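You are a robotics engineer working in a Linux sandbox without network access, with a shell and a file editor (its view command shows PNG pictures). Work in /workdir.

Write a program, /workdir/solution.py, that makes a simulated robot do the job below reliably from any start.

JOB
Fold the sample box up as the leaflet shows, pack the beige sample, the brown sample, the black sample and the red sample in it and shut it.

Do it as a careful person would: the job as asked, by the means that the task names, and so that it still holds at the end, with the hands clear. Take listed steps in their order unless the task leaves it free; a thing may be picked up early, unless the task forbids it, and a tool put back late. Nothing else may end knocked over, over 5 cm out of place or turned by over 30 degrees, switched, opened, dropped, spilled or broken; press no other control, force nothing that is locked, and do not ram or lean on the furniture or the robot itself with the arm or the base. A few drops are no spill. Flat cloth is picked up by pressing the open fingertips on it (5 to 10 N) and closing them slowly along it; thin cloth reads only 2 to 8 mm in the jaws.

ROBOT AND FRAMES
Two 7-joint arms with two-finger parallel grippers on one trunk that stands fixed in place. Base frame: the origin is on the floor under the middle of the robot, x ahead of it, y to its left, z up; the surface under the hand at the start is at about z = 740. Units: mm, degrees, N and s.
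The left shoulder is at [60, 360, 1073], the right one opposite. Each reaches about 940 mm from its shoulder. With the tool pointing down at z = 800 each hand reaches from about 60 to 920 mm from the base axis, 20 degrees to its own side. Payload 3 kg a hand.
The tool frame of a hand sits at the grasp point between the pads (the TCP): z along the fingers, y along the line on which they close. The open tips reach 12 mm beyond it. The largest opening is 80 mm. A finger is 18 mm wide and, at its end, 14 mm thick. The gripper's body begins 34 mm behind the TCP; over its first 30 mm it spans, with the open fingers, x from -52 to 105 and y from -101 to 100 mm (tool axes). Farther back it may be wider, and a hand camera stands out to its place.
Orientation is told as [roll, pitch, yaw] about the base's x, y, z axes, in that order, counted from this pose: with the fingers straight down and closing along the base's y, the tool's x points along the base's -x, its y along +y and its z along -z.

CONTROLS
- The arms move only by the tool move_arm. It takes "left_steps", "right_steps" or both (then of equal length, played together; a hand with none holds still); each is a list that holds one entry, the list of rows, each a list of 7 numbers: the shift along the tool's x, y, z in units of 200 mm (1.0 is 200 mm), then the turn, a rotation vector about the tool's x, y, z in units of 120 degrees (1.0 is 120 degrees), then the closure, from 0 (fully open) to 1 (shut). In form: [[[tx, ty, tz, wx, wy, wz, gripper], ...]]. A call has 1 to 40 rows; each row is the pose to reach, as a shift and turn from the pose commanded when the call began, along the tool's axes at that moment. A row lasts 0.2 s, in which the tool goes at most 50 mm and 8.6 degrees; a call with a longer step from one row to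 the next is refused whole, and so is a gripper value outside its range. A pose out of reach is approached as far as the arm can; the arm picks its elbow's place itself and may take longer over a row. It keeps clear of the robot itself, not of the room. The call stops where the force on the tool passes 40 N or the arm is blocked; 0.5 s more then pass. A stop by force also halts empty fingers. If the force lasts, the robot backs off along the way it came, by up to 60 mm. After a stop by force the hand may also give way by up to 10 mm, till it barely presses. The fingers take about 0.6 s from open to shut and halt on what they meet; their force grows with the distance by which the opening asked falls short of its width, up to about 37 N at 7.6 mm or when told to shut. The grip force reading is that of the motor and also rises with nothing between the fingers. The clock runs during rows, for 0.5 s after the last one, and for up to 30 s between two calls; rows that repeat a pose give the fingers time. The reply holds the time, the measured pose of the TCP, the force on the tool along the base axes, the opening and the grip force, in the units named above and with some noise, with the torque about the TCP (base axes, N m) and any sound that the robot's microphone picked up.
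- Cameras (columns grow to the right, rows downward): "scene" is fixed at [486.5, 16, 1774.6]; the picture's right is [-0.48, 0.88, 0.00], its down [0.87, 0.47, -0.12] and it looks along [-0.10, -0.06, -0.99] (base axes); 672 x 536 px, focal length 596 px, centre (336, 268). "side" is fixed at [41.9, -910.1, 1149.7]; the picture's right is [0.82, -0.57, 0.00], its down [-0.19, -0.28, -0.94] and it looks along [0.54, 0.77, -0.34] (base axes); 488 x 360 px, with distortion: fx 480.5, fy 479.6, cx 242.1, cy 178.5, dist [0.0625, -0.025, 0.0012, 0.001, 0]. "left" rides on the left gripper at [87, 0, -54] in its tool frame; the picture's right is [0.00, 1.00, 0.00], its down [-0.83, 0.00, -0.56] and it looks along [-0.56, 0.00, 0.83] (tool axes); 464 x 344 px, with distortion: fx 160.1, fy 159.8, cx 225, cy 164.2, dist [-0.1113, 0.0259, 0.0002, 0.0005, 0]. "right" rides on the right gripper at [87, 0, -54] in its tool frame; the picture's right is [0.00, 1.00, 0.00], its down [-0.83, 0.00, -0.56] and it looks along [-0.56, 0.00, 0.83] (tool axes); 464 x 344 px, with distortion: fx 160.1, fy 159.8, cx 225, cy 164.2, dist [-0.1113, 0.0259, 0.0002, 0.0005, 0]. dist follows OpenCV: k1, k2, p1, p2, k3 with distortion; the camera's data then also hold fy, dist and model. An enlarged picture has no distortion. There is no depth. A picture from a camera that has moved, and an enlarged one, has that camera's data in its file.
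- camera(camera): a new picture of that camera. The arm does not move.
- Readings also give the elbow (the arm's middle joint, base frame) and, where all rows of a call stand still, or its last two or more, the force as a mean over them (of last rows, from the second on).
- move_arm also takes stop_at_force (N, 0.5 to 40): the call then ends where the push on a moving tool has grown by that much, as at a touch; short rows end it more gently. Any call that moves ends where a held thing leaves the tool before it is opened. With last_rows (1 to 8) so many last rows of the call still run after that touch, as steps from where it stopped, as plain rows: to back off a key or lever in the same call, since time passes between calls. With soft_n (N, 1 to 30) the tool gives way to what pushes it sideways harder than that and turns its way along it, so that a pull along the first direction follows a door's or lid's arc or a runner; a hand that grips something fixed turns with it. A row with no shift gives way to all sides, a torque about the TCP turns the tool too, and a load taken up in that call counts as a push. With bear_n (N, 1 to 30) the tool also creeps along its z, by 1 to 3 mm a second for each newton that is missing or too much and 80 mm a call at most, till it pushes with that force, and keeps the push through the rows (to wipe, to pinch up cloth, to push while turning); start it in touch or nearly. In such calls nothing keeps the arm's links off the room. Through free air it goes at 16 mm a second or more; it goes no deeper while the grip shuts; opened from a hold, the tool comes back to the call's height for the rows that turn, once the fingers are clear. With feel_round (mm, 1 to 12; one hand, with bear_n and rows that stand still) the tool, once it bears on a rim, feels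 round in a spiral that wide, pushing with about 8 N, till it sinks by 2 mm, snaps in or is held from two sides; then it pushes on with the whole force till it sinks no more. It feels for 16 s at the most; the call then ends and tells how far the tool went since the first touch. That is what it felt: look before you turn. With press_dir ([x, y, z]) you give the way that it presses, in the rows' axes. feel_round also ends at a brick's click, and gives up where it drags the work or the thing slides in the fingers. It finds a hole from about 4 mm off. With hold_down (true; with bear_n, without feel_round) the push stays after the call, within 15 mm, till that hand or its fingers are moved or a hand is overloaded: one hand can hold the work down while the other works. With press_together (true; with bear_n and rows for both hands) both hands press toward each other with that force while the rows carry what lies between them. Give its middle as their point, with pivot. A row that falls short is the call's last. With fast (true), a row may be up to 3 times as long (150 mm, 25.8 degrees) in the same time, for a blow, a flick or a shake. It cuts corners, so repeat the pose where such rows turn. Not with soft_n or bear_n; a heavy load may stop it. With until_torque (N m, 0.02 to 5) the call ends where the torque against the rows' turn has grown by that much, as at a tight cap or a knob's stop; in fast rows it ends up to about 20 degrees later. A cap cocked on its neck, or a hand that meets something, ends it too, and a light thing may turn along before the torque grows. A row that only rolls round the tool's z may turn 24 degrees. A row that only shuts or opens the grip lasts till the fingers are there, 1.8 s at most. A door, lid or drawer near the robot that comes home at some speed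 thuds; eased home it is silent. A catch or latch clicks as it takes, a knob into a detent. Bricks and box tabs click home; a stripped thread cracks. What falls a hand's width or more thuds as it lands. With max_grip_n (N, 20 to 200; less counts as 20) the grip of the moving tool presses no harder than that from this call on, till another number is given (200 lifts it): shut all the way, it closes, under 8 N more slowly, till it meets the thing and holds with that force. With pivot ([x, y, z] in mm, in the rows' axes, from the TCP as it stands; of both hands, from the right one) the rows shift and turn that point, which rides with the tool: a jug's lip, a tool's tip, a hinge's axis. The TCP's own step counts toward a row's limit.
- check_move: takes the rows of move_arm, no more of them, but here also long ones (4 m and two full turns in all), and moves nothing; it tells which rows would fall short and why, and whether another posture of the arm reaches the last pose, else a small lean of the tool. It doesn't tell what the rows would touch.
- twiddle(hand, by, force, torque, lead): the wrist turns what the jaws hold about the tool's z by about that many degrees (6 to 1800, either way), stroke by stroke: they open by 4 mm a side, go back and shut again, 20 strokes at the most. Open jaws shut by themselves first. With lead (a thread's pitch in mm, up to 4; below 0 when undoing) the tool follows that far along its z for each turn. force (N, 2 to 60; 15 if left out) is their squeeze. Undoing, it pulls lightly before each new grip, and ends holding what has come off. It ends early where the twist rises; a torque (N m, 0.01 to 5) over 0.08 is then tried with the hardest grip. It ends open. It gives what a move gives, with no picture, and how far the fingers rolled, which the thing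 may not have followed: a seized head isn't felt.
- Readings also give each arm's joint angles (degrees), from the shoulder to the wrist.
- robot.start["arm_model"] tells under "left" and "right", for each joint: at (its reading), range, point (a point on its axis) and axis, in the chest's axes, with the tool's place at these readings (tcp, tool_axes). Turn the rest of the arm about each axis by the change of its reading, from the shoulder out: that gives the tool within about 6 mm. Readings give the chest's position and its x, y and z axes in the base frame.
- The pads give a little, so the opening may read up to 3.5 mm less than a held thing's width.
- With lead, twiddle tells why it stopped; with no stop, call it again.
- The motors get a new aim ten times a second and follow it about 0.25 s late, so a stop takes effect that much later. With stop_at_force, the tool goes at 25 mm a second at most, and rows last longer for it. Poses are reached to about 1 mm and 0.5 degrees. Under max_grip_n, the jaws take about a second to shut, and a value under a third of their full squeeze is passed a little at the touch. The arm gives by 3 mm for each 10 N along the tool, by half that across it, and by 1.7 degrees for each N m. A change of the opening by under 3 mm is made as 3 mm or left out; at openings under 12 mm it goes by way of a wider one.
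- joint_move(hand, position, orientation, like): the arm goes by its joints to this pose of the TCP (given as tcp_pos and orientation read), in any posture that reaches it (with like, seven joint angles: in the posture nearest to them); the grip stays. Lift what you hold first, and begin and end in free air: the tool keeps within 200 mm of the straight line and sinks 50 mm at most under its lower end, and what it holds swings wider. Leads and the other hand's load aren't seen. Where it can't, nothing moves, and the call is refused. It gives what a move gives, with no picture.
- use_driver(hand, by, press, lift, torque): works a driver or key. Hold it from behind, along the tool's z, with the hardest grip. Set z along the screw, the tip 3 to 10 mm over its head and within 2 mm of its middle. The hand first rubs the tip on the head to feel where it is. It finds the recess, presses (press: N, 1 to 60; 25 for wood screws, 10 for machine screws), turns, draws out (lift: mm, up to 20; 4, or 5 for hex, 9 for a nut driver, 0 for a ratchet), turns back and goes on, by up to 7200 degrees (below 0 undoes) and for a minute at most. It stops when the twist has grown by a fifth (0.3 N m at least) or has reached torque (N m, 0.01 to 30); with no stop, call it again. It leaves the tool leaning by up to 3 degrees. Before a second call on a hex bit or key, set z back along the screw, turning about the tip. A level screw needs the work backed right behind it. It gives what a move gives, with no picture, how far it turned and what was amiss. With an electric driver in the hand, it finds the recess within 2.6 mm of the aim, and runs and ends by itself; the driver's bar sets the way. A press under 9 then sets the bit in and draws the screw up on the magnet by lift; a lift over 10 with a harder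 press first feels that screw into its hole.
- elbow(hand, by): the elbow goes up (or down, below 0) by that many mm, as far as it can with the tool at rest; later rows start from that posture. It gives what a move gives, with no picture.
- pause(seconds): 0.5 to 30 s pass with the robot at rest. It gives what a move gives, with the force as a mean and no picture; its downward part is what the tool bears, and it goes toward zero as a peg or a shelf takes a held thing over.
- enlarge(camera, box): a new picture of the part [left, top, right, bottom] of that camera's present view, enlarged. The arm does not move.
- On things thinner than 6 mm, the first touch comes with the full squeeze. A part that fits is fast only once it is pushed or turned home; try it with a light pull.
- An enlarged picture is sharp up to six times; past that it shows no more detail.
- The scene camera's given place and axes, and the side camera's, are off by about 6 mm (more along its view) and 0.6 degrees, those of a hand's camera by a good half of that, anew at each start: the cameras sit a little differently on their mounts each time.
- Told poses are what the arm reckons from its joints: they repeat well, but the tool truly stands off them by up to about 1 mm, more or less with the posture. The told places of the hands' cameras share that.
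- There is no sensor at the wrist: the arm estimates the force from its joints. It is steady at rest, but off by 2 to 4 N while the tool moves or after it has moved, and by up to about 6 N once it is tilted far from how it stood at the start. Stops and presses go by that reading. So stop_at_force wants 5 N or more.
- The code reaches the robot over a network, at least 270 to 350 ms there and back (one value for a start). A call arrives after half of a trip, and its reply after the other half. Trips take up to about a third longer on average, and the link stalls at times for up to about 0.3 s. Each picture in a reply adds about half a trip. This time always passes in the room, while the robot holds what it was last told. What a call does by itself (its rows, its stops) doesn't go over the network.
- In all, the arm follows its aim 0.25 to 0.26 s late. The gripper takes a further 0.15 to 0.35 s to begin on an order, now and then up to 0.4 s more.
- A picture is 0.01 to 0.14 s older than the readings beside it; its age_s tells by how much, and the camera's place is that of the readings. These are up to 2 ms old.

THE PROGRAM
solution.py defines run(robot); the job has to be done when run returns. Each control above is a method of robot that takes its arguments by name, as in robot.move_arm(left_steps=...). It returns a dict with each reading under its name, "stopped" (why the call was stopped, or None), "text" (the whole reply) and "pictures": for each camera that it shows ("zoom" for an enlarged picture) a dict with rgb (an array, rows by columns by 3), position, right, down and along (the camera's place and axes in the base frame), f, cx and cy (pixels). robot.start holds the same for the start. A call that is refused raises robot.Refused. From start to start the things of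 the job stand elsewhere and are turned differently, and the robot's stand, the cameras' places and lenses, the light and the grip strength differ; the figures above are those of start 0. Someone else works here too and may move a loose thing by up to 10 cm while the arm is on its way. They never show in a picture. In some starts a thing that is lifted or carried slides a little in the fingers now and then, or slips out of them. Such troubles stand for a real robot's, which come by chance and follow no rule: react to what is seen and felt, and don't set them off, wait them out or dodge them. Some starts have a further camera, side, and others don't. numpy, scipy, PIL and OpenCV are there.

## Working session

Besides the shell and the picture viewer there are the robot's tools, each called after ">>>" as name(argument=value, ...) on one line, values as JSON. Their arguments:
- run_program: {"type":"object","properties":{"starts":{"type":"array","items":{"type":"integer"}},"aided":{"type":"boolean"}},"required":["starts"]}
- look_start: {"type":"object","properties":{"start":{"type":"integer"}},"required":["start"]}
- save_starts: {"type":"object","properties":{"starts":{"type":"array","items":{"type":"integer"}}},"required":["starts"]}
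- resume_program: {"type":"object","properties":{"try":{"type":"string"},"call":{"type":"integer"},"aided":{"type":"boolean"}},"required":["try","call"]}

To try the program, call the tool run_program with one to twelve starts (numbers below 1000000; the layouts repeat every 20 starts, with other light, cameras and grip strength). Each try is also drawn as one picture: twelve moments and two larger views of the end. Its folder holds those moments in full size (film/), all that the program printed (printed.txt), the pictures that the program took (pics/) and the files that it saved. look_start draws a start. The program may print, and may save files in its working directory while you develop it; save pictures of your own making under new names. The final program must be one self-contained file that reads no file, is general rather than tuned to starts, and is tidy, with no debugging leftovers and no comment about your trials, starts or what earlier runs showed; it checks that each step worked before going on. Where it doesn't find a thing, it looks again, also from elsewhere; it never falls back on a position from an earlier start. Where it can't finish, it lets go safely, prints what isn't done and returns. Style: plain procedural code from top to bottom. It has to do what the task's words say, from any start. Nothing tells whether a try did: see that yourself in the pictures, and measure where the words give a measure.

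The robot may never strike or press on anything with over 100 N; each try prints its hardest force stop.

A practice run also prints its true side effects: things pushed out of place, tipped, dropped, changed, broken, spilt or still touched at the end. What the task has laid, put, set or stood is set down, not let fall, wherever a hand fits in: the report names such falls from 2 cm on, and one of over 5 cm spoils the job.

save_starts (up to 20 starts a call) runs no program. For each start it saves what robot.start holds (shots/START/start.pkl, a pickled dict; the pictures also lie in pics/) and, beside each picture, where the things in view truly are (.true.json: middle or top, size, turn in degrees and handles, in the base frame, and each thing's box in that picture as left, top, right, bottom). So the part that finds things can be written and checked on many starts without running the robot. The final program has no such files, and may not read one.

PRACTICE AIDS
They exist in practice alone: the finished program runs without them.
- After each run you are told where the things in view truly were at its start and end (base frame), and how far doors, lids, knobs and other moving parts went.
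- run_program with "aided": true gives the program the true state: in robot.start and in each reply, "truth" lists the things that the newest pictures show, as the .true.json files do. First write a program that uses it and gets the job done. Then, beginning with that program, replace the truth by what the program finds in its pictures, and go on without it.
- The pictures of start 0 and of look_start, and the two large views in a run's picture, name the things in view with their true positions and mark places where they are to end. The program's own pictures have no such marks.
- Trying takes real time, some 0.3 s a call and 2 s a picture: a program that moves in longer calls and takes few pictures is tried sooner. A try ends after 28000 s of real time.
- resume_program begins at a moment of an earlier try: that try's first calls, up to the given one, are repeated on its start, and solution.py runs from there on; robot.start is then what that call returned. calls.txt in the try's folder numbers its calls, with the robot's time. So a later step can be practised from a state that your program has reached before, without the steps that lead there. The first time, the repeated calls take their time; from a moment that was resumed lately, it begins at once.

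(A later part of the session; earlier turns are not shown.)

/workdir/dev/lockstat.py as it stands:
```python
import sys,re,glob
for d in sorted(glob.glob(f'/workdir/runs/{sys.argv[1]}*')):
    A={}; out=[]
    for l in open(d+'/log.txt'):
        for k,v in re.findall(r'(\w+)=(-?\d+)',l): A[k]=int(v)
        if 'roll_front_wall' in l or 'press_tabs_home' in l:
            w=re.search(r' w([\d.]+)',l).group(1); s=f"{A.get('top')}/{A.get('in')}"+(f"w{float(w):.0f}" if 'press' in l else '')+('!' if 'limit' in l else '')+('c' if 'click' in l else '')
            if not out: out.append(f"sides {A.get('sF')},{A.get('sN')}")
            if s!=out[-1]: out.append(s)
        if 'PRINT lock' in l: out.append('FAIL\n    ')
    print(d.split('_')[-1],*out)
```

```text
start 21: the program ran to its end; ended at 1584 s after 755 calls; force stops 8, the hardest at 40 N; side effects: none; picture: runs/058_start21/film.png
truly, at the start (base frame, mm): sample box middle [358.0, -285.0, 741.0], turned -177.0 degrees; sample middle [443.0, -17.0, 749.0], turned -157.0 degrees; sample box inside top [358.0, -287.0, 743.0], turned -177.0 degrees; sample middle [361.0, 87.0, 749.0], turned -63.0 degrees; sample middle [345.0, 219.0, 749.0], turned 116.0 degrees; sample middle [609.0, 140.0, 749.0], turned 36.0 degrees; sample box left back ear middle [473.0, -384.0, 741.0], turned to 0.0 degrees (shut 90.0, open 0.0); sample box left side middle [468.0, -280.0, 741.0], turned to 0.0 degrees (shut 90.0, open 0.0); sample box back wall middle [363.0, -390.0, 741.0], turned to -0.0 degrees (shut 90.0, open 0.0); sample box left lid wing middle [468.0, -488.0, 741.0], turned to 0.0 degrees (shut 90.0, open 0.0); sample box left front ear middle [463.0, -172.0, 741.0], turned to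 -0.0 degrees (shut 90.0, open 0.0); sample box lid middle [368.0, -490.0, 741.0], turned to 0.0 degrees (shut 90.0, open 0.0); sample box front wall middle [353.0, -180.0, 741.0], turned to -0.0 degrees (shut 90.0, open 0.0); sample box wall top middle [352.0, -153.0, 741.0], turned to -0.0 degrees (shut 90.0, open 0.0); sample box right back ear middle [253.0, -395.0, 741.0], turned to 0.0 degrees (shut 90.0, open 0.0); leaflet middle [734.0, -181.0, 873.0], turned -90.0 degrees
truly, at the end (base frame, mm): sample box middle [402.0, -8.0, 741.0], turned 180.0 degrees; sample middle [356.0, 4.0, 752.0], turned -90.0 degrees; sample box inside top [402.0, -9.0, 743.0], turned 180.0 degrees; sample middle [401.0, 4.0, 752.0], turned -90.0 degrees; sample middle [458.0, 5.0, 752.0], turned 89.0 degrees; sample middle [402.0, -59.0, 752.0], turned 0.0 degrees; sample box wall top middle [402.0, 71.0, 789.0], turned to 87.1 degrees (shut 90.0, open 0.0); sample box left front ear middle [460.0, 71.0, 765.0], turned to 89.6 degrees (shut 90.0, open 0.0); sample box front wall middle [402.0, 74.0, 765.0], turned to 89.4 degrees (shut 90.0, open 0.0); sample box lid flap middle [402.0, 63.0, 772.0], turned to 87.6 degrees (shut 90.0, open 0.0); sample box inner wall middle [402.0, 67.0, 766.0], turned to 92.0 degrees (shut 90.0, open 0.0); sample box right front ear middle [345.0, 71.0, 765.0], turned to 89.6 degrees (shut 90.0, open 0.0); sample box lid middle [402.0, -15.0, 790.0], turned to 91.9 degrees (shut 90.0, open 0.0); sample box left lid wing middle [484.0, -12.0, 772.0], turned to 91.1 degrees (shut 90.0, open 0.0); sample box left side middle [489.0, -8.0, 765.0], turned to 89.5 degrees (shut 90.0, open 0.0); leaflet middle [735.0, -212.0, 873.0], turned -90.0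 degrees
truly, parts that move: sample box left back ear turns from 90 (shut) to 0 (open) degrees: 0 at the start, -36.3 to 156.6 on the way, 89.4 at the end; sample box left side turns from 90 (shut) to 0 (open) degrees: 0 at the start, 0 to 148.7 on the way, 89.5 at the end; sample box back wall turns from 90 (shut) to 0 (open) degrees: -0 at the start, -0.2 to 90.6 on the way, 87.2 at the end; sample box left lid wing turns from 90 (shut) to 0 (open) degrees: 0 at the start, 0 to 154.7 on the way, 91.1 at the end; sample box left front ear turns from 90 (shut) to 0 (open) degrees: -0 at the start, -36.4 to 159.7 on the way, 89.6 at the end; sample box lid turns from 90 (shut) to 0 (open) degrees: 0 at the start, -0.8 to 92.7 on the way, 91.9 at the end; sample box front wall turns from 90 (shut) to 0 (open) degrees: -0 at the start, -0 to 90.8 on the way, 89.4 at the end; sample box wall top turns from 90 (shut) to 0 (open) degrees: -0 at the start, -0.5 to 98.2 on the way, 87.1 at the end
slide the blank to its place: the blank does not follow the fingers
pack the brown sample: the box was not seen clearly
The box is folded, packed and shut.

start 22: the program ran to its end; ended at 899 s after 430 calls; force stops 1, the hardest at 40 N; side effects: none; picture: runs/058_start22/film.png
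truly, at the start (base frame, mm): sample box middle [542.0, -235.0, 741.0], turned 179.0 degrees; sample middle [728.0, 211.0, 749.0], turned 142.0 degrees; sample box inside top [542.0, -236.0, 743.0], turned 179.0 degrees; sample middle [499.0, 140.0, 749.0], turned -111.0 degrees; sample middle [535.0, 24.0, 749.0], turned 73.0 degrees; sample middle [801.0, 20.0, 749.0], turned -41.0 degrees; sample box left back ear middle [650.0, -341.0, 741.0], turned to 0.0 degrees (shut 90.0, open 0.0); sample box left side middle [652.0, -237.0, 741.0], turned to 0.0 degrees (shut 90.0, open 0.0); sample box back wall middle [540.0, -340.0, 741.0], turned to -0.0 degrees (shut 90.0, open 0.0); sample box left lid wing middle [638.0, -445.0, 741.0], turned to 0.0 degrees (shut 90.0, open 0.0); sample box left front ear middle [654.0, -129.0, 741.0], turned to -0.0 degrees (shut 90.0, open 0.0); sample box lid middle [538.0, -440.0, 741.0], turned to 0.0 degrees (shut 90.0, open 0.0); sample box front wall middle [544.0, -129.0, 741.0], turned to -0.0 degrees (shut 90.0, open 0.0); sample box right back ear middle [430.0, -337.0, 741.0], turned to 0.0 degrees (shut 90.0, open 0.0); sample box right side middle [432.0, -233.0, 741.0], turned to -0.0 degrees (shut 90.0, open 0.0); sample box wall top middle [544.0, -103.0, 741.0], turned to -0.0 degrees (shut 90.0, open 0.0)
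truly, at the end (base frame, mm): sample box middle [565.0, -13.0, 741.0], turned 180.0 degrees; sample middle [512.0, -3.0, 752.0], turned -88.0 degrees; sample box inside top [565.0, -15.0, 743.0], turned 180.0 degrees; sample middle [562.0, -3.0, 752.0], turned -90.0 degrees; sample middle [615.0, -4.0, 752.0], turned 90.0 degrees; sample middle [564.0, -62.0, 752.0], turned -1.0 degrees; sample box wall top middle [565.0, 65.0, 789.0], turned to 83.6 degrees (shut 90.0, open 0.0); sample box front wall middle [565.0, 69.0, 765.0], turned to 89.4 degrees (shut 90.0, open 0.0); sample box lid flap middle [565.0, 57.0, 773.0], turned to 87.8 degrees (shut 90.0, open 0.0); sample box inner wall middle [565.0, 62.0, 766.0], turned to 95.5 degrees (shut 90.0, open 0.0); sample box right front ear middle [507.0, 65.0, 765.0], turned to 89.6 degrees (shut 90.0, open 0.0); sample box left front ear middle [622.0, 65.0, 765.0], turned to 89.6 degrees (shut 90.0, open 0.0); sample box lid middle [564.0, -20.0, 790.0], turned to 91.5 degrees (shut 90.0, open 0.0); sample box right lid wing middle [482.0, -17.0, 772.0], turned to 89.8 degrees (shut 90.0, open 0.0); sample box right side middle [478.0, -13.0, 765.0], turned to 89.4 degrees (shut 90.0, open 0.0); sample box left lid wing middle [647.0, -17.0, 772.0], turned to 88.7 degrees (shut 90.0, open 0.0)
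truly, parts that move: sample box left back ear turns from 90 (shut) to 0 (open) degrees: 0 at the start, -27.9 to 154.3 on the way, 89.4 at the end; sample box left side turns from 90 (shut) to 0 (open) degrees: 0 at the start, 0 to 146.7 on the way, 89.4 at the end; sample box back wall turns from 90 (shut) to 0 (open) degrees: -0 at the start, -0.2 to 90.7 on the way, 87.2 at the end; sample box left lid wing turns from 90 (shut) to 0 (open) degrees: 0 at the start, 0 to 150.6 on the way, 88.7 at the end; sample box left front ear turns from 90 (shut) to 0 (open) degrees: -0 at the start, -27.9 to 151.7 on the way, 89.6 at the end; sample box lid turns from 90 (shut) to 0 (open) degrees: 0 at the start, -0.9 to 92.1 on the way, 91.5 at the end; sample box front wall turns from 90 (shut) to 0 (open) degrees: -0 at the start, -0 to 91.2 on the way, 89.4 at the end; sample box right back ear turns from 90 (shut) to 0 (open) degrees: 0 at the start, -32.7 to 155.7 on the way, 89.4 at the end
pack the brown sample: the sample slipped out of the fingers
The box is folded, packed and shut.

start 24: the program ran to its end; ended at 814 s after 408 calls; force stops 2, the hardest at 40 N; side effects: none; picture: runs/058_start24/film.png
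truly, at the start (base frame, mm): sample box middle [608.0, -133.0, 741.0], turned -169.0 degrees; sample middle [411.0, 203.0, 749.0], turned -64.0 degrees; sample box inside top [608.0, -135.0, 743.0], turned -169.0 degrees; sample middle [406.0, -32.0, 749.0], turned 37.0 degrees; sample middle [524.0, 258.0, 749.0], turned 22.0 degrees; sample middle [546.0, 141.0, 749.0], turned 45.0 degrees; sample box right side middle [500.0, -154.0, 741.0], turned to 0.0 degrees (shut 90.0, open 0.0); sample box right back ear middle [519.0, -257.0, 741.0], turned to 0.0 degrees (shut 90.0, open 0.0); sample box back wall middle [628.0, -237.0, 741.0], turned to -0.0 degrees (shut 90.0, open 0.0); sample box right front ear middle [480.0, -48.0, 741.0], turned to -0.0 degrees (shut 90.0, open 0.0); sample box front wall middle [588.0, -30.0, 741.0], turned to -0.0 degrees (shut 90.0, open 0.0); sample box wall top middle [583.0, -3.0, 741.0], turned to -0.0 degrees (shut 90.0, open 0.0); sample box left side middle [716.0, -113.0, 741.0], turned to 0.0 degrees (shut 90.0, open 0.0); sample box inner wall middle [578.0, 23.0, 741.0], turned to 0.0 degrees (shut 90.0, open 0.0); sample box left back ear middle [735.0, -216.0, 741.0], turned to 0.0 degrees (shut 90.0, open 0.0); sample box right lid wing middle [548.0, -357.0, 741.0], turned to 0.0 degrees (shut 90.0, open 0.0)
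truly, at the end (base frame, mm): sample box middle [528.0, -34.0, 742.0], turned 177.0 degrees; sample middle [449.0, 361.0, 749.0], turned -64.0 degrees; sample box inside top [528.0, -36.0, 743.0], turned 177.0 degrees; sample middle [758.0, 162.0, 749.0], turned 37.0 degrees; sample middle [530.0, 281.0, 749.0], turned 22.0 degrees; sample middle [638.0, 281.0, 749.0], turned 45.0 degrees; sample box lid flap middle [513.0, -335.0, 742.0], turned to 0.5 degrees (shut 90.0, open 0.0); sample box wall top middle [534.0, 76.0, 782.0], turned to 41.1 degrees (shut 90.0, open 0.0); sample box lid middle [518.0, -239.0, 741.0], turned to 0.0 degrees (shut 90.0, open 0.0); sample box inner wall middle [533.0, 53.0, 791.0], turned to 71.7 degrees (shut 90.0, open 0.0); sample box front wall middle [533.0, 62.0, 760.0], turned to 52.1 degrees (shut 90.0, open 0.0); sample box left lid wing middle [618.0, -248.0, 742.0], turned to 0.7 degrees (shut 90.0, open 0.0); sample box right front ear middle [475.0, 49.0, 766.0], turned to 86.0 degrees (shut 90.0, open 0.0); sample box right lid wing middle [418.0, -237.0, 742.0], turned to 1.0 degrees (shut 90.0, open 0.0); sample box left front ear middle [591.0, 43.0, 766.0], turned to 85.2 degrees (shut 90.0, open 0.0); sample box back wall middle [523.0, -139.0, 742.0], turned to -0.0 degrees (shut 90.0, open 0.0)
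truly, parts that move: sample box right side turns from 90 (shut) to 0 (open) degrees: 0 at the start, 0 to 149 on the way, 88.2 at the end; sample box right back ear turns from 90 (shut) to 0 (open) degrees: 0 at the start, -37.9 to 155.5 on the way, 83.7 at the end; sample box back wall turns from 90 (shut) to 0 (open) degrees: -0 at the start, -0.1 to 1 on the way, -0 at the end; sample box right front ear turns from 90 (shut) to 0 (open) degrees: -0 at the start, -38 to 154.5 on the way, 86 at the end; sample box front wall turns from 90 (shut) to 0 (open) degrees: -0 at the start, -0 to 90.9 on the way, 52.1 at the end; sample box wall top turns from 90 (shut) to 0 (open) degrees: -0 at the start, -0.3 to 72.2 on the way, 41.1 at the end; sample box left side turns from 90 (shut) to 0 (open) degrees: 0 at the start, 0 to 146.6 on the way, 87.2 at the end; sample box inner wall turns from 90 (shut) to 0 (open) degrees: 0 at the start, 0 to 121.6 on the way, 71.7 at the end
lock the front wall: the tabs were not heard to click
lock the front wall: the tabs were not heard to click
lock the front wall: the tabs were not heard to click
lock the front wall: the tabs were not heard to click
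lock the front wall: the tabs were not heard to click
Stopped: could not lock the front wall.  Not done: locking the front wall, folding the wings and the flap, raising the back wall, packing the samples, shutting the lid.

start 26: the program ran to its end; ended at 815 s after 397 calls; force stops 4, the hardest at 40 N; side effects: none; picture: runs/058_start26/film.png
truly, at the start (base frame, mm): sample box middle [465.0, -190.0, 741.0], turned 167.0 degrees; sample middle [649.0, 236.0, 749.0], turned 5.0 degrees; sample box inside top [465.0, -192.0, 743.0], turned 167.0 degrees; sample middle [547.0, 210.0, 749.0], turned 87.0 degrees; sample middle [480.0, 102.0, 749.0], turned -43.0 degrees; sample middle [355.0, 128.0, 749.0], turned 2.0 degrees; sample box left side middle [573.0, -215.0, 741.0], turned to 0.0 degrees (shut 90.0, open 0.0); sample box left back ear middle [549.0, -317.0, 741.0], turned to 0.0 degrees (shut 90.0, open 0.0); sample box left front ear middle [596.0, -110.0, 741.0], turned to -0.0 degrees (shut 90.0, open 0.0); sample box back wall middle [442.0, -293.0, 741.0], turned to -0.0 degrees (shut 90.0, open 0.0); sample box front wall middle [489.0, -88.0, 741.0], turned to -0.0 degrees (shut 90.0, open 0.0); leaflet middle [844.0, -107.0, 873.0], turned -83.0 degrees; sample box wall top middle [495.0, -62.0, 741.0], turned to -0.0 degrees (shut 90.0, open 0.0); sample box left lid wing middle [516.0, -416.0, 741.0], turned to 0.0 degrees (shut 90.0, open 0.0); sample box inner wall middle [501.0, -36.0, 741.0], turned to 0.0 degrees (shut 90.0, open 0.0); sample box lid middle [419.0, -391.0, 741.0], turned to 0.0 degrees (shut 90.0, open 0.0)
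truly, at the end (base frame, mm): sample box middle [508.0, -16.0, 741.0], turned 178.0 degrees; sample middle [457.0, -4.0, 752.0], turned 88.0 degrees; sample box inside top [508.0, -18.0, 743.0], turned 178.0 degrees; sample middle [509.0, -5.0, 752.0], turned 88.0 degrees; sample middle [564.0, -9.0, 752.0], turned 88.0 degrees; sample middle [506.0, -67.0, 752.0], turned -3.0 degrees; sample box wall top middle [512.0, 62.0, 789.0], turned to 86.7 degrees (shut 90.0, open 0.0); sample box front wall middle [512.0, 66.0, 765.0], turned to 89.4 degrees (shut 90.0, open 0.0); sample box lid flap middle [511.0, 54.0, 772.0], turned to 87.8 degrees (shut 90.0, open 0.0); sample box inner wall middle [511.0, 59.0, 766.0], turned to 92.4 degrees (shut 90.0, open 0.0); sample box right front ear middle [454.0, 65.0, 765.0], turned to 89.6 degrees (shut 90.0, open 0.0); sample box left front ear middle [569.0, 60.0, 765.0], turned to 89.6 degrees (shut 90.0, open 0.0); sample box lid middle [508.0, -23.0, 790.0], turned to 91.6 degrees (shut 90.0, open 0.0); sample box right lid wing middle [427.0, -17.0, 772.0], turned to 90.5 degrees (shut 90.0, open 0.0); sample box right side middle [422.0, -13.0, 765.0], turned to 89.4 degrees (shut 90.0, open 0.0); sample box left lid wing middle [590.0, -23.0, 772.0], turned to 90.3 degrees (shut 90.0, open 0.0)
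truly, parts that move: sample box left side turns from 90 (shut) to 0 (open) degrees: 0 at the start, 0 to 149.1 on the way, 89.4 at the end; sample box left back ear turns from 90 (shut) to 0 (open) degrees: 0 at the start, -38 to 153.4 on the way, 89.4 at the end; sample box left front ear turns from 90 (shut) to 0 (open) degrees: -0 at the start, -38 to 153 on the way, 89.6 at the end; sample box back wall turns from 90 (shut) to 0 (open) degrees: -0 at the start, -0.2 to 90.6 on the way, 87.2 at the end; sample box front wall turns from 90 (shut) to 0 (open) degrees: -0 at the start, -0 to 91.1 on the way, 89.4 at the end; sample box wall top turns from 90 (shut) to 0 (open) degrees: -0 at the start, -0.5 to 98.1 on the way, 86.7 at the end; sample box left lid wing turns from 90 (shut) to 0 (open) degrees: 0 at the start, 0 to 153.4 on the way, 90.3 at the end; sample box inner wall turns from 90 (shut) to 0 (open) degrees: 0 at the start, 0 to 109.6 on the way, 92.4 at the end
The box is folded, packed and shut.

start 27: the program ran to its end; ended at 843 s after 392 calls; force stops 3, the hardest at 40 N; side effects: none; picture: runs/058_start27/film.png
truly, at the start (base frame, mm): sample box middle [410.0, -145.0, 741.0], turned 168.0 degrees; sample middle [483.0, 100.0, 749.0], turned -15.0 degrees; sample box inside top [410.0, -147.0, 743.0], turned 168.0 degrees; sample middle [392.0, 235.0, 749.0], turned -33.0 degrees; sample middle [588.0, 62.0, 749.0], turned -95.0 degrees; sample middle [612.0, 272.0, 749.0], turned -58.0 degrees; leaflet middle [780.0, -41.0, 873.0], turned -92.0 degrees; sample box left side middle [518.0, -168.0, 741.0], turned to 0.0 degrees (shut 90.0, open 0.0); sample box left back ear middle [495.0, -271.0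, 741.0], turned to 0.0 degrees (shut 90.0, open 0.0); sample box left front ear middle [541.0, -63.0, 741.0], turned to -0.0 degrees (shut 90.0, open 0.0); sample box left lid wing middle [463.0, -370.0, 741.0], turned to 0.0 degrees (shut 90.0, open 0.0); sample box back wall middle [388.0, -248.0, 741.0], turned to -0.0 degrees (shut 90.0, open 0.0); sample box front wall middle [433.0, -42.0, 741.0], turned to -0.0 degrees (shut 90.0, open 0.0); sample box wall top middle [439.0, -16.0, 741.0], turned to -0.0 degrees (shut 90.0, open 0.0); sample box inner wall middle [444.0, 10.0, 741.0], turned to 0.0 degrees (shut 90.0, open 0.0); sample box lid middle [366.0, -345.0, 741.0], turned to 0.0 degrees (shut 90.0, open 0.0)
truly, at the end (base frame, mm): sample box middle [446.0, -13.0, 741.0], turned 177.0 degrees; sample middle [394.0, -2.0, 752.0], turned 87.0 degrees; sample box inside top [445.0, -15.0, 743.0], turned 177.0 degrees; sample middle [445.0, -6.0, 752.0], turned 86.0 degrees; sample middle [500.0, -9.0, 752.0], turned -93.0 degrees; sample middle [442.0, -66.0, 752.0], turned 173.0 degrees; sample box wall top middle [449.0, 65.0, 789.0], turned to 84.1 degrees (shut 90.0, open 0.0); sample box front wall middle [449.0, 68.0, 765.0], turned to 89.4 degrees (shut 90.0, open 0.0); sample box inner wall middle [449.0, 61.0, 766.0], turned to 95.0 degrees (shut 90.0, open 0.0); sample box left front ear middle [507.0, 62.0, 765.0], turned to 89.6 degrees (shut 90.0, open 0.0); sample box lid flap middle [449.0, 57.0, 765.0], turned to 85.4 degrees (shut 90.0, open 0.0); sample box right front ear middle [392.0, 68.0, 765.0], turned to 89.6 degrees (shut 90.0, open 0.0); sample box lid middle [445.0, -20.0, 786.0], turned to 94.3 degrees (shut 90.0, open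 0.0); sample box left side middle [532.0, -18.0, 765.0], turned to 89.7 degrees (shut 90.0, open 0.0); sample box left lid wing middle [527.0, -22.0, 768.0], turned to 90.2 degrees (shut 90.0, open 0.0); sample box right side middle [359.0, -9.0, 765.0], turned to 89.6 degrees (shut 90.0, open 0.0)
truly, parts that move: sample box left side turns from 90 (shut) to 0 (open) degrees: 0 at the start, 0 to 154.1 on the way, 89.7 at the end; sample box left back ear turns from 90 (shut) to 0 (open) degrees: 0 at the start, -56.5 to 157.5 on the way, 89.4 at the end; sample box left front ear turns from 90 (shut) to 0 (open) degrees: -0 at the start, -56.5 to 156.9 on the way, 89.6 at the end; sample box left lid wing turns from 90 (shut) to 0 (open) degrees: 0 at the start, 0 to 153.1 on the way, 90.2 at the end; sample box back wall turns from 90 (shut) to 0 (open) degrees: -0 at the start, -0.2 to 90.6 on the way, 87.4 at the end; sample box front wall turns from 90 (shut) to 0 (open) degrees: -0 at the start, -0 to 90.6 on the way, 89.4 at the end; sample box wall top turns from 90 (shut) to 0 (open) degrees: -0 at the start, -0.4 to 96.6 on the way, 84.1 at the end; sample box inner wall turns from 90 (shut) to 0 (open) degrees: 0 at the start, 0 to 109.9 on the way, 95 at the end
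pack the black sample: the sample slipped out of the fingers
The box is folded, packed and shut.

start 29: the program ran to its end; ended at 753 s after 365 calls; force stops 5, the hardest at 42 N; side effects: none; picture: runs/058_start29/film.png
truly, at the start (base frame, mm): sample box middle [447.0, -174.0, 741.0], turned 151.0 degrees; sample middle [339.0, 335.0, 749.0], turned 143.0 degrees; sample box inside top [446.0, -176.0, 743.0], turned 151.0 degrees; sample middle [493.0, 144.0, 749.0], turned 112.0 degrees; sample middle [498.0, 252.0, 749.0], turned -22.0 degrees; sample middle [353.0, 159.0, 749.0], turned 95.0 degrees; sample box left side middle [543.0, -228.0, 741.0], turned to 0.0 degrees (shut 90.0, open 0.0); sample box left front ear middle [595.0, -133.0, 741.0], turned to -0.0 degrees (shut 90.0, open 0.0); sample box left back ear middle [493.0, -319.0, 741.0], turned to 0.0 degrees (shut 90.0, open 0.0); leaflet middle [791.0, -28.0, 873.0], turned -100.0 degrees; sample box front wall middle [498.0, -82.0, 741.0], turned to -0.0 degrees (shut 90.0, open 0.0); sample box wall top middle [511.0, -59.0, 741.0], turned to -0.0 degrees (shut 90.0, open 0.0); sample box inner wall middle [523.0, -35.0, 741.0], turned to 0.0 degrees (shut 90.0, open 0.0); sample box back wall middle [396.0, -267.0, 741.0], turned to -0.0 degrees (shut 90.0, open 0.0); sample box left lid wing middle [434.0, -405.0, 741.0], turned to 0.0 degrees (shut 90.0, open 0.0); sample box right side middle [350.0, -121.0, 741.0], turned to 0.0 degrees (shut 90.0, open 0.0)
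truly, at the end (base frame, mm): sample box middle [454.0, -21.0, 741.0], turned 176.0 degrees; sample middle [339.0, 335.0, 749.0], turned 143.0 degrees; sample box inside top [453.0, -22.0, 743.0], turned 176.0 degrees; sample middle [610.0, 281.0, 749.0], turned 112.0 degrees; sample middle [501.0, 280.0, 749.0], turned -22.0 degrees; sample middle [449.0, 381.0, 749.0], turned 95.0 degrees; sample box lid flap middle [439.0, -256.0, 877.0], turned to 77.1 degrees (shut 90.0, open 0.0); sample box left lid wing middle [524.0, -199.0, 831.0], turned to 90.0 degrees (shut 90.0, open 0.0); sample box lid middle [442.0, -202.0, 814.0], turned to -0.7 degrees (shut 90.0, open 0.0); sample box wall top middle [459.0, 58.0, 789.0], turned to 81.3 degrees (shut 90.0, open 0.0); sample box right lid wing middle [361.0, -189.0, 831.0], turned to 91.3 degrees (shut 90.0, open 0.0); sample box front wall middle [459.0, 61.0, 765.0], turned to 89.4 degrees (shut 90.0, open 0.0); sample box inner wall middle [458.0, 54.0, 766.0], turned to 97.7 degrees (shut 90.0, open 0.0); sample box right front ear middle [401.0, 61.0, 765.0], turned to 89.6 degrees (shut 90.0, open 0.0); sample box left front ear middle [516.0, 54.0, 766.0], turned to 89.6 degrees (shut 90.0, open 0.0); sample box right side middle [367.0, -15.0, 765.0], turned to 89.2 degrees (shut 90.0, open 0.0)
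truly, parts that move: sample box left side turns from 90 (shut) to 0 (open) degrees: 0 at the start, 0 to 146.9 on the way, 88.9 at the end; sample box left front ear turns from 90 (shut) to 0 (open) degrees: -0 at the start, -28.8 to 153.3 on the way, 89.6 at the end; sample box left back ear turns from 90 (shut) to 0 (open) degrees: 0 at the start, -28.8 to 156.6 on the way, 84.2 at the end; sample box front wall turns from 90 (shut) to 0 (open) degrees: -0 at the start, -0 to 90.9 on the way, 89.4 at the end; sample box wall top turns from 90 (shut) to 0 (open) degrees: -0 at the start, -0.5 to 97.2 on the way, 81.3 at the end; sample box inner wall turns from 90 (shut) to 0 (open) degrees: 0 at the start, 0 to 109 on the way, 97.7 at the end; sample box back wall turns from 90 (shut) to 0 (open) degrees: -0 at the start, -0.2 to 88.2 on the way, 36.6 at the end; sample box left lid wing turns from 90 (shut) to 0 (open) degrees: 0 at the start, 0 to 152.8 on the way, 90 at the end
pack the beige sample: the left hand does not reach
pack the beige sample: the left hand does not reach
pack the beige sample: the left hand does not reach
pack the beige sample: the left hand does not reach
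pack the beige sample: the left hand does not reach
Stopped: could not pack the beige sample.  Not done: packing the samples, shutting the lid.

start 33: the program ran to its end; ended at 821 s after 387 calls; force stops 1, the hardest at 40 N; side effects: none; picture: runs/058_start33/film.png
truly, at the start (base frame, mm): sample box middle [531.0, -254.0, 741.0], turned -177.0 degrees; sample middle [401.0, 0.0, 749.0], turned 82.0 degrees; sample box inside top [532.0, -256.0, 743.0], turned -177.0 degrees; sample middle [296.0, -169.0, 749.0], turned -83.0 degrees; sample middle [512.0, 185.0, 749.0], turned 21.0 degrees; sample middle [522.0, 97.0, 749.0], turned 40.0 degrees; sample box right side middle [421.0, -259.0, 741.0], turned to 0.0 degrees (shut 90.0, open 0.0); sample box back wall middle [536.0, -359.0, 741.0], turned to -0.0 degrees (shut 90.0, open 0.0); sample box right back ear middle [426.0, -363.0, 741.0], turned to 0.0 degrees (shut 90.0, open 0.0); sample box front wall middle [527.0, -149.0, 741.0], turned to -0.0 degrees (shut 90.0, open 0.0); sample box left side middle [642.0, -249.0, 741.0], turned to 0.0 degrees (shut 90.0, open 0.0); sample box right front ear middle [417.0, -152.0, 741.0], turned to -0.0 degrees (shut 90.0, open 0.0); sample box wall top middle [525.0, -122.0, 741.0], turned to -0.0 degrees (shut 90.0, open 0.0); sample box left back ear middle [646.0, -353.0, 741.0], turned to 0.0 degrees (shut 90.0, open 0.0); sample box inner wall middle [524.0, -95.0, 741.0], turned to 0.0 degrees (shut 90.0, open 0.0); sample box lid middle [541.0, -459.0, 741.0], turned to 0.0 degrees (shut 90.0, open 0.0)
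truly, at the end (base frame, mm): sample box middle [445.0, -13.0, 741.0], turned -179.0 degrees; sample middle [394.0, -5.0, 752.0], turned 90.0 degrees; sample box inside top [445.0, -14.0, 743.0], turned -179.0 degrees; sample middle [448.0, -5.0, 752.0], turned -89.0 degrees; sample middle [499.0, -5.0, 752.0], turned 90.0 degrees; sample middle [445.0, -65.0, 752.0], turned -2.0 degrees; sample box wall top middle [444.0, 66.0, 789.0], turned to 82.7 degrees (shut 90.0, open 0.0); sample box front wall middle [444.0, 69.0, 765.0], turned to 89.4 degrees (shut 90.0, open 0.0); sample box left front ear middle [502.0, 66.0, 765.0], turned to 89.6 degrees (shut 90.0, open 0.0); sample box inner wall middle [444.0, 62.0, 766.0], turned to 96.4 degrees (shut 90.0, open 0.0); sample box lid flap middle [444.0, 57.0, 764.0], turned to 85.2 degrees (shut 90.0, open 0.0); sample box right front ear middle [387.0, 65.0, 765.0], turned to 89.6 degrees (shut 90.0, open 0.0); sample box lid middle [445.0, -20.0, 786.0], turned to 94.5 degrees (shut 90.0, open 0.0); sample box left side middle [532.0, -12.0, 765.0], turned to 89.8 degrees (shut 90.0, open 0.0); sample box left lid wing middle [527.0, -16.0, 768.0], turned to 89.8 degrees (shut 90.0, open 0.0); sample box right side middle [359.0, -14.0, 765.0], turned to 89.6 degrees (shut 90.0, open 0.0)
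truly, parts that move: sample box right side turns from 90 (shut) to 0 (open) degrees: 0 at the start, 0 to 150.7 on the way, 89.6 at the end; sample box back wall turns from 90 (shut) to 0 (open) degrees: -0 at the start, -0.2 to 90.6 on the way, 87.4 at the end; sample box right back ear turns from 90 (shut) to 0 (open) degrees: 0 at the start, -44.3 to 157.4 on the way, 89.4 at the end; sample box front wall turns from 90 (shut) to 0 (open) degrees: -0 at the start, -0 to 90.6 on the way, 89.4 at the end; sample box left side turns from 90 (shut) to 0 (open) degrees: 0 at the start, 0 to 152.1 on the way, 89.8 at the end; sample box right front ear turns from 90 (shut) to 0 (open) degrees: -0 at the start, -44.3 to 155.8 on the way, 89.6 at the end; sample box wall top turns from 90 (shut) to 0 (open) degrees: -0 at the start, -0.4 to 97.5 on the way, 82.7 at the end; sample box left back ear turns from 90 (shut) to 0 (open) degrees: 0 at the start, -49.5 to 157.2 on the way, 89.4 at the end
The box is folded, packed and shut.

start 35: the program ran to its end; ended at 857 s after 405 calls; force stops 5, the hardest at 40 N; side effects: none; picture: runs/058_start35/film.png
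truly, at the start (base frame, mm): sample box middle [568.0, -189.0, 741.0], turned 154.0 degrees; sample middle [656.0, 59.0, 749.0], turned 128.0 degrees; sample box inside top [567.0, -191.0, 743.0], turned 154.0 degrees; sample middle [576.0, 125.0, 749.0], turned 91.0 degrees; sample middle [699.0, 187.0, 749.0], turned -36.0 degrees; sample middle [754.0, 88.0, 749.0], turned -10.0 degrees; sample box back wall middle [522.0, -284.0, 741.0], turned to -0.0 degrees (shut 90.0, open 0.0); sample box lid middle [478.0, -374.0, 741.0], turned to -0.0 degrees (shut 90.0, open 0.0); sample box right back ear middle [423.0, -236.0, 741.0], turned to 0.0 degrees (shut 90.0, open 0.0); sample box left back ear middle [621.0, -331.0, 741.0], turned to 0.0 degrees (shut 90.0, open 0.0); sample box right side middle [468.0, -141.0, 741.0], turned to 0.0 degrees (shut 90.0, open 0.0); sample box left side middle [667.0, -237.0, 741.0], turned to 0.0 degrees (shut 90.0, open 0.0); sample box right lid wing middle [387.0, -333.0, 741.0], turned to 0.0 degrees (shut 90.0, open 0.0); sample box left lid wing middle [567.0, -420.0, 741.0], turned to 0.0 degrees (shut 90.0, open 0.0); sample box front wall middle [613.0, -94.0, 741.0], turned to -0.0 degrees (shut 90.0, open 0.0); sample box lid flap middle [437.0, -460.0, 741.0], turned to 0.0 degrees (shut 90.0, open 0.0)
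truly, at the end (base frame, mm): sample box middle [607.0, -12.0, 741.0], turned 177.0 degrees; sample middle [553.0, 2.0, 752.0], turned 87.0 degrees; sample box inside top [607.0, -13.0, 743.0], turned 177.0 degrees; sample middle [609.0, -1.0, 752.0], turned 87.0 degrees; sample middle [661.0, -5.0, 752.0], turned 85.0 degrees; sample middle [604.0, -62.0, 752.0], turned -3.0 degrees; sample box wall top middle [611.0, 67.0, 789.0], turned to 84.3 degrees (shut 90.0, open 0.0); sample box right front ear middle [554.0, 70.0, 765.0], turned to 89.6 degrees (shut 90.0, open 0.0); sample box front wall middle [611.0, 70.0, 765.0], turned to 89.4 degrees (shut 90.0, open 0.0); sample box inner wall middle [611.0, 63.0, 766.0], turned to 94.8 degrees (shut 90.0, open 0.0); sample box lid flap middle [611.0, 59.0, 770.0], turned to 87.1 degrees (shut 90.0, open 0.0); sample box left front ear middle [669.0, 64.0, 765.0], turned to 89.6 degrees (shut 90.0, open 0.0); sample box lid middle [607.0, -19.0, 789.0], turned to 92.4 degrees (shut 90.0, open 0.0); sample box right lid wing middle [526.0, -11.0, 771.0], turned to 91.5 degrees (shut 90.0, open 0.0); sample box right side middle [521.0, -7.0, 765.0], turned to 90.2 degrees (shut 90.0, open 0.0); sample box left lid wing middle [689.0, -20.0, 771.0], turned to 89.8 degrees (shut 90.0, open 0.0)
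truly, parts that move: sample box back wall turns from 90 (shut) to 0 (open) degrees: -0 at the start, -0.2 to 90.6 on the way, 87.3 at the end; sample box lid turns from 90 (shut) to 0 (open) degrees: -0 at the start, -0.8 to 93.1 on the way, 92.4 at the end; sample box right back ear turns from 90 (shut) to 0 (open) degrees: 0 at the start, -48.7 to 157.5 on the way, 89.4 at the end; sample box left back ear turns from 90 (shut) to 0 (open) degrees: 0 at the start, -27.9 to 156 on the way, 89.4 at the end; sample box right side turns from 90 (shut) to 0 (open) degrees: 0 at the start, 0 to 151.8 on the way, 90.2 at the end; sample box left side turns from 90 (shut) to 0 (open) degrees: 0 at the start, 0 to 146.6 on the way, 89.5 at the end; sample box right lid wing turns from 90 (shut) to 0 (open) degrees: 0 at the start, 0 to 155.3 on the way, 91.5 at the end; sample box left lid wing turns from 90 (shut) to 0 (open) degrees: 0 at the start, 0 to 152.7 on the way, 89.8 at the end
The box is folded, packed and shut.

start 39: the program ran to its end; ended at 782 s after 368 calls; force stops 1, the hardest at 40 N; side effects: none; picture: runs/058_start39/film.png
truly, at the start (base frame, mm): sample box middle [660.0, -255.0, 741.0], turned 173.0 degrees; sample middle [799.0, 26.0, 749.0], turned 10.0 degrees; sample box inside top [660.0, -256.0, 743.0], turned 173.0 degrees; sample middle [615.0, 87.0, 749.0], turned -107.0 degrees; sample middle [643.0, 247.0, 749.0], turned -47.0 degrees; sample middle [765.0, 253.0, 749.0], turned -84.0 degrees; sample box right side middle [551.0, -242.0, 741.0], turned to 0.0 degrees (shut 90.0, open 0.0); sample box right front ear middle [563.0, -135.0, 741.0], turned to -0.0 degrees (shut 90.0, open 0.0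); sample box right back ear middle [539.0, -346.0, 741.0], turned to 0.0 degrees (shut 90.0, open 0.0); sample box front wall middle [672.0, -150.0, 741.0], turned to -0.0 degrees (shut 90.0, open 0.0); sample box wall top middle [675.0, -123.0, 741.0], turned to -0.0 degrees (shut 90.0, open 0.0); sample box back wall middle [648.0, -359.0, 741.0], turned to -0.0 degrees (shut 90.0, open 0.0); sample box inner wall middle [678.0, -97.0, 741.0], turned to 0.0 degrees (shut 90.0, open 0.0); sample box right lid wing middle [537.0, -450.0, 741.0], turned to 0.0 degrees (shut 90.0, open 0.0); sample box lid middle [636.0, -459.0, 741.0], turned to 0.0 degrees (shut 90.0, open 0.0); sample box left side middle [770.0, -267.0, 741.0], turned to 0.0 degrees (shut 90.0, open 0.0)
truly, at the end (base frame, mm): sample box middle [656.0, -14.0, 741.0], turned 178.0 degrees; sample middle [603.0, -3.0, 752.0], turned 88.0 degrees; sample box inside top [656.0, -16.0, 743.0], turned 178.0 degrees; sample middle [655.0, -4.0, 752.0], turned -91.0 degrees; sample middle [709.0, -5.0, 752.0], turned -92.0 degrees; sample middle [652.0, -65.0, 752.0], turned 176.0 degrees; sample box wall top middle [659.0, 64.0, 789.0], turned to 81.7 degrees (shut 90.0, open 0.0); sample box right front ear middle [601.0, 66.0, 765.0], turned to 89.6 degrees (shut 90.0, open 0.0); sample box front wall middle [659.0, 68.0, 765.0], turned to 89.4 degrees (shut 90.0, open 0.0); sample box lid flap middle [659.0, 56.0, 772.0], turned to 87.6 degrees (shut 90.0, open 0.0); sample box inner wall middle [659.0, 61.0, 766.0], turned to 97.3 degrees (shut 90.0, open 0.0); sample box left front ear middle [716.0, 62.0, 765.0], turned to 89.6 degrees (shut 90.0, open 0.0); sample box right lid wing middle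 [574.0, -15.0, 772.0], turned to 89.7 degrees (shut 90.0, open 0.0); sample box right side middle [569.0, -11.0, 765.0], turned to 89.4 degrees (shut 90.0, open 0.0); sample box lid middle [656.0, -21.0, 790.0], turned to 91.8 degrees (shut 90.0, open 0.0); sample box right back ear middle [593.0, -90.0, 765.0], turned to 89.4 degrees (shut 90.0, open 0.0)
truly, parts that move: sample box right side turns from 90 (shut) to 0 (open) degrees: 0 at the start, 0 to 146.5 on the way, 89.4 at the end; sample box right front ear turns from 90 (shut) to 0 (open) degrees: -0 at the start, -27.9 to 155.5 on the way, 89.6 at the end; sample box right back ear turns from 90 (shut) to 0 (open) degrees: 0 at the start, -27.9 to 154.5 on the way, 89.4 at the end; sample box front wall turns from 90 (shut) to 0 (open) degrees: -0 at the start, -0 to 92.3 on the way, 89.4 at the end; sample box wall top turns from 90 (shut) to 0 (open) degrees: -0 at the start, -0.5 to 98.3 on the way, 81.7 at the end; sample box back wall turns from 90 (shut) to 0 (open) degrees: -0 at the start, -0.2 to 90.6 on the way, 87.2 at the end; sample box inner wall turns from 90 (shut) to 0 (open) degrees: 0 at the start, -0.6 to 107.9 on the way, 97.3 at the end; sample box right lid wing turns from 90 (shut) to 0 (open) degrees: 0 at the start, 0 to 152.4 on the way, 89.7 at the end
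The box is folded, packed and shut.
```

```bash
cd /workdir; rm -rf /tmp/dev_058; cp -r dev /tmp/dev_058; python3 dev/lockstat.py 058 | cut -c1-210; sed -n '/stage 6/,$p' runs/058_start29/log.txt | head -14 | cut -c1-230
```

```text
start20 sides 85,87 16/8 68/18 70/110w9 78/102w9 80/101w9!c
start21 sides 88,84 21/8 71/17 70/110w9 80/101w9c
start22 sides 84,86 23/4 62/20 74/96w16 69/106w12 69/110w10 84/96w16c
start24 sides 85,86 4/24 42/50 62/118w9 59/121w9 63/115w10 63/110w16 63/117w9 59/120w9 63/115w10 61/110w16 61/119w9 59/119w9 63/114w11 67/106w15 63/116w9 60/120w9 64/114w11 60/110w16 FAIL
     38/71 58/122w9! 58/122w9 70/109w10 68/107w16 65/115w9 63/115w9 72/107w10 66/107w15 66/114w9 63/116w10 69/109w11 66/105w16 64/116w9 62/116w10 66/112w10 60/109w17 FAIL
     41/71 58/121w9 60/119w9 71/108w10 71/108w16 67/113w9 64/116w9 69/110w10 69/104w16 66/114w9 63/116w9 68/110w11 68/104w15 68/113w9 62/117w10 63/115w10 63/108w16 FAIL
     42/72 58/121w9 61/118w9 70/109w10 66/105w16 66/114w9 64/114w9 66/112w10 64/106w16 64/116w9 66/111w11 66/104w15 66/113w9 62/116w10 65/111w11 67/104w16 FAIL
     41/72 59/120w9 72/107w10 72/107w16 68/112w9 64/116w9 68/110w10 64/110w14 64/116w9 62/116w11 69/109w11 67/103w17 67/113w9! 67/113w9 64/116w9 70/109w10 70/106w16 FAIL
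    
start26 sides 85,86 21/6 66/19 70/110w9 77/103w9 80/101w9c
start27 sides 89,88 7/26 43/50 73/97w15 70/110w9 70/110w10 70/110w11 70/110w16 72/110w9 75/106w9 82/97w11c
start28 sides 85,87 20/6 71/15 71/109w9 72/109w9! 70/109w16 71/109w9 82/98w9c 82/98w9
start29 sides 84,88 8/19 51/41 71/109w9 76/104w9 79/101w9! 82/98w16c
start33 sides 88,87 12/20 56/37 85/80w20 70/104w13 70/110w9 72/108w9 80/100w9c
start35 sides 87,87 28/4 73/13 72/108w9 70/108w10 70/108w15 72/108w9 76/105w10 82/98w10c
start38 FAIL
     21/9 68/18 71/109w9 77/103w10 83/97w10c
start39 sides 84,87 20/2 67/11 72/108w9 76/104w10 80/100w10c
==== stage 6 call 290
[291] take:795 598.9 L[2.3 42. 170. ] F[-2 0 0] w80.0 | box[0.1 2.2 -0.1] 
REFUSED joint_move take it found no way there; nothing moved
REFUSED joint_move take it found no way there; nothing moved
[292] take:796 joint 604.0 L[-139.4 346.5 119.5] F[1 -3 0] w80.0 q[-41 -36 64 174 57 39 -162] | box[0.4 1.8 -0.4] 
[293] take:798 605.4 L[-139.1 348.3 90.4] F[-1 -1 0] w80.0 | box[0.4 1.8 -0.4] 
[294] SEE
[295] look_for_samples:723 608.5 L[-139.6 348.2 290.7] F[0 -2 -1] w80.0 | box[0.4 1.8 -0.4] 
[296] look_for_samples:724 joint 614.3 L[111.9 230. 289.6] F[-1 -1 1] w80.0 q[-65 40 94 119 -43 71 47] | box[0.4 1.8 -0.4] 
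[297] SEE black[499 277 155] e[-1.9 -2.6 -3. ] red[446 379 95] e[-3.1 -2. 0. ]
[298] look_for_samples:723 616.4 L[112.2 229.8 289.9] F[-1 -1 1] w80.0 | box[0.4 1.8 -0.4] 
[299] look_for_samples:724 joint 621.3 L[15. 184.3 289.8] F[0 0 0] w80.0 q[-74 46 109 133 -46 72 -120] | box[0.4 1.8 -0.4] 
[300] SEE beige[337 333 145] e[-1.5 -2. 2. ] black[499 283 160] e[-1.8 2.9 2. ] brown[605 280 115] e[-5. -0.9 3. ] red[449 380 95] e[-0.3 -0.9 0. ]
[301] take:798 626.2 L[-127.4 337.7 55.3] F[0 -2 1] w80.0 | box[0.4 1.8 -0.4] left hand out of reach, approached as far as the arm can: row 8 (row 8: joint 4 at its end (1 is at the shoulder); short by 21.0 mm and 3.0 degrees)
```

```bash
cd /workdir && sed -n '1,/stage 1/p' runs/058_start21/log.txt | grep "slide_blank\|LOC\|PRINT\|work" | awk '/LOC|PRINT|work|passed|joint|reach/' | cut -c1-200 | head -44
```

```text
[244] slide_blank:896 joint 530.9 R[0. -220.1 109.6] F[1 0 1] w0.0 q[-121 47 87 150 -49 64 8] | 
[245] slide_blank:896 joint 534.9 L[-0.1 39.8 110. ] F[1 0 1] w79.9 q[7 64 64 98 -46 52 82] | 
[247] LOC r [358.1 -286.3 2.6] err [-0.2 -1.6 -0.1] hits 240 0.98
[250] slide_blank:907 542.6 L[9.1 90.7 7.5] F[0 4 6] w0.0 R[10.5 -163.8 8.8] F[0 0 0] w0.0 | box[7.9 43.2 0.4] | 7 (right hand): passed its limit at 40 N 
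[252] LOC r [366.8 -244.6 2.7] err [1. -1.8 -0.4] hits 258 0.92
[255] slide_blank:907 549.7 L[5. 64.9 7.3] F[0 0 4] w0.0 R[5.4 -189.6 8.4] F[1 -1 0] w0.0 | box[2.6 22.4 0.5] | 5 (right hand): passed its limit at 40 N 
[257] LOC r [370.8 -223.6 2.8] err [1.4 -1.4 -0.5] hits 282 1.00
[260] slide_blank:907 557.0 L[8.6 78.2 7.4] F[1 2 6] w0.0 R[8. -175.7 8.3] F[1 -1 2] w0.0 | box[4.1 37.3 0.7] | 6 (right hand): passed its limit at 40 N 
[262] LOC r [376. -187.9 3.1] err [1.1 -1.8 -0.4] hits 284 1.00
[265] slide_blank:907 564.1 L[5.9 66. 7.3] F[-1 1 5] w0.0 R[4.9 -188.8 8.9] F[1 -1 0] w0.0 | box[3.8 24.2 0.4] | 5 (right hand): passed its limit at 40 N 
[267] LOC r [380.8 -164.7 3.1] err [1.7 -1.4 -0.5] hits 281 1.00
[270] slide_blank:907 573.2 L[22.4 147.6 7.4] F[-1 0 5] w0.0 R[13.2 -106.1 8.4] F[2 0 0] w0.2 | box[13. 92.2 -0.2] | 13 (left hand): passed its limit at 40 N 
[272] LOC r [395. -73.9 2.6] err [1.2 -1.4 -0.3] hits 285 1.00
[275] slide_blank:907 579.9 L[2.5 45.1 7.4] F[0 -1 6] w0.0 R[1.5 -214.2 7.8] F[0 -1 3] w0.2 | box[0.1 5.5 0.5] | 3 (right hand): passed its limit at 40 N 
[277] LOC r [396.2 -69.8 2.6] err [1.2 -1.3 -0.4] hits 283 1.00
[280] slide_blank:907 587.4 L[5.6 68. 7.5] F[0 0 4] w0.0 R[-1.2 -186.9 8.8] F[1 0 -2] w0.0 | box[1.5 21.4 -0.5] | 6 (right hand): passed its limit at 40 N 
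[282] LOC r [398.8 -49.4 1.7] err [1.1 -1.2 -0.3] hits 285 1.00
[285] slide_blank:907 594.5 L[3. 60.6 7.4] F[1 2 5] w0.0 R[-0.6 -197.4 7.9] F[1 1 1] w0.0 | box[0.4 18. -0.3] | 6 (right hand): passed its limit at 40 N 
PRINT slide the blank to its place: the blank does not follow the fingers
[290] slide_blank:896 joint 603.4 R[-0.3 -220. 109.9] F[2 -1 -1] w0.0 q[-84 54 85 151 -52 56 47] | box[-0.5 -2. 0.7] 
[291] slide_blank:896 joint 605.7 L[-0.2 39.5 110. ] F[0 0 2] w0.0 q[-39 57 76 134 -52 49 72] | box[-0.3 -1.9 0.7] 
[292] LOC r [400.3 -32.6 1.1] err [1.2 -1.3 -0.2] hits 277 1.00
[297] LOC r [400.4 -21.8 0.6] err [1.2 -1.4 -0.3] hits 285 1.00
work [400. -16. 0.] cam [-2.37 6.88 0.04 0.39 0.73 0.25] [0.59 -0.12 3.85 -0.13 -0.06 0.36]
```

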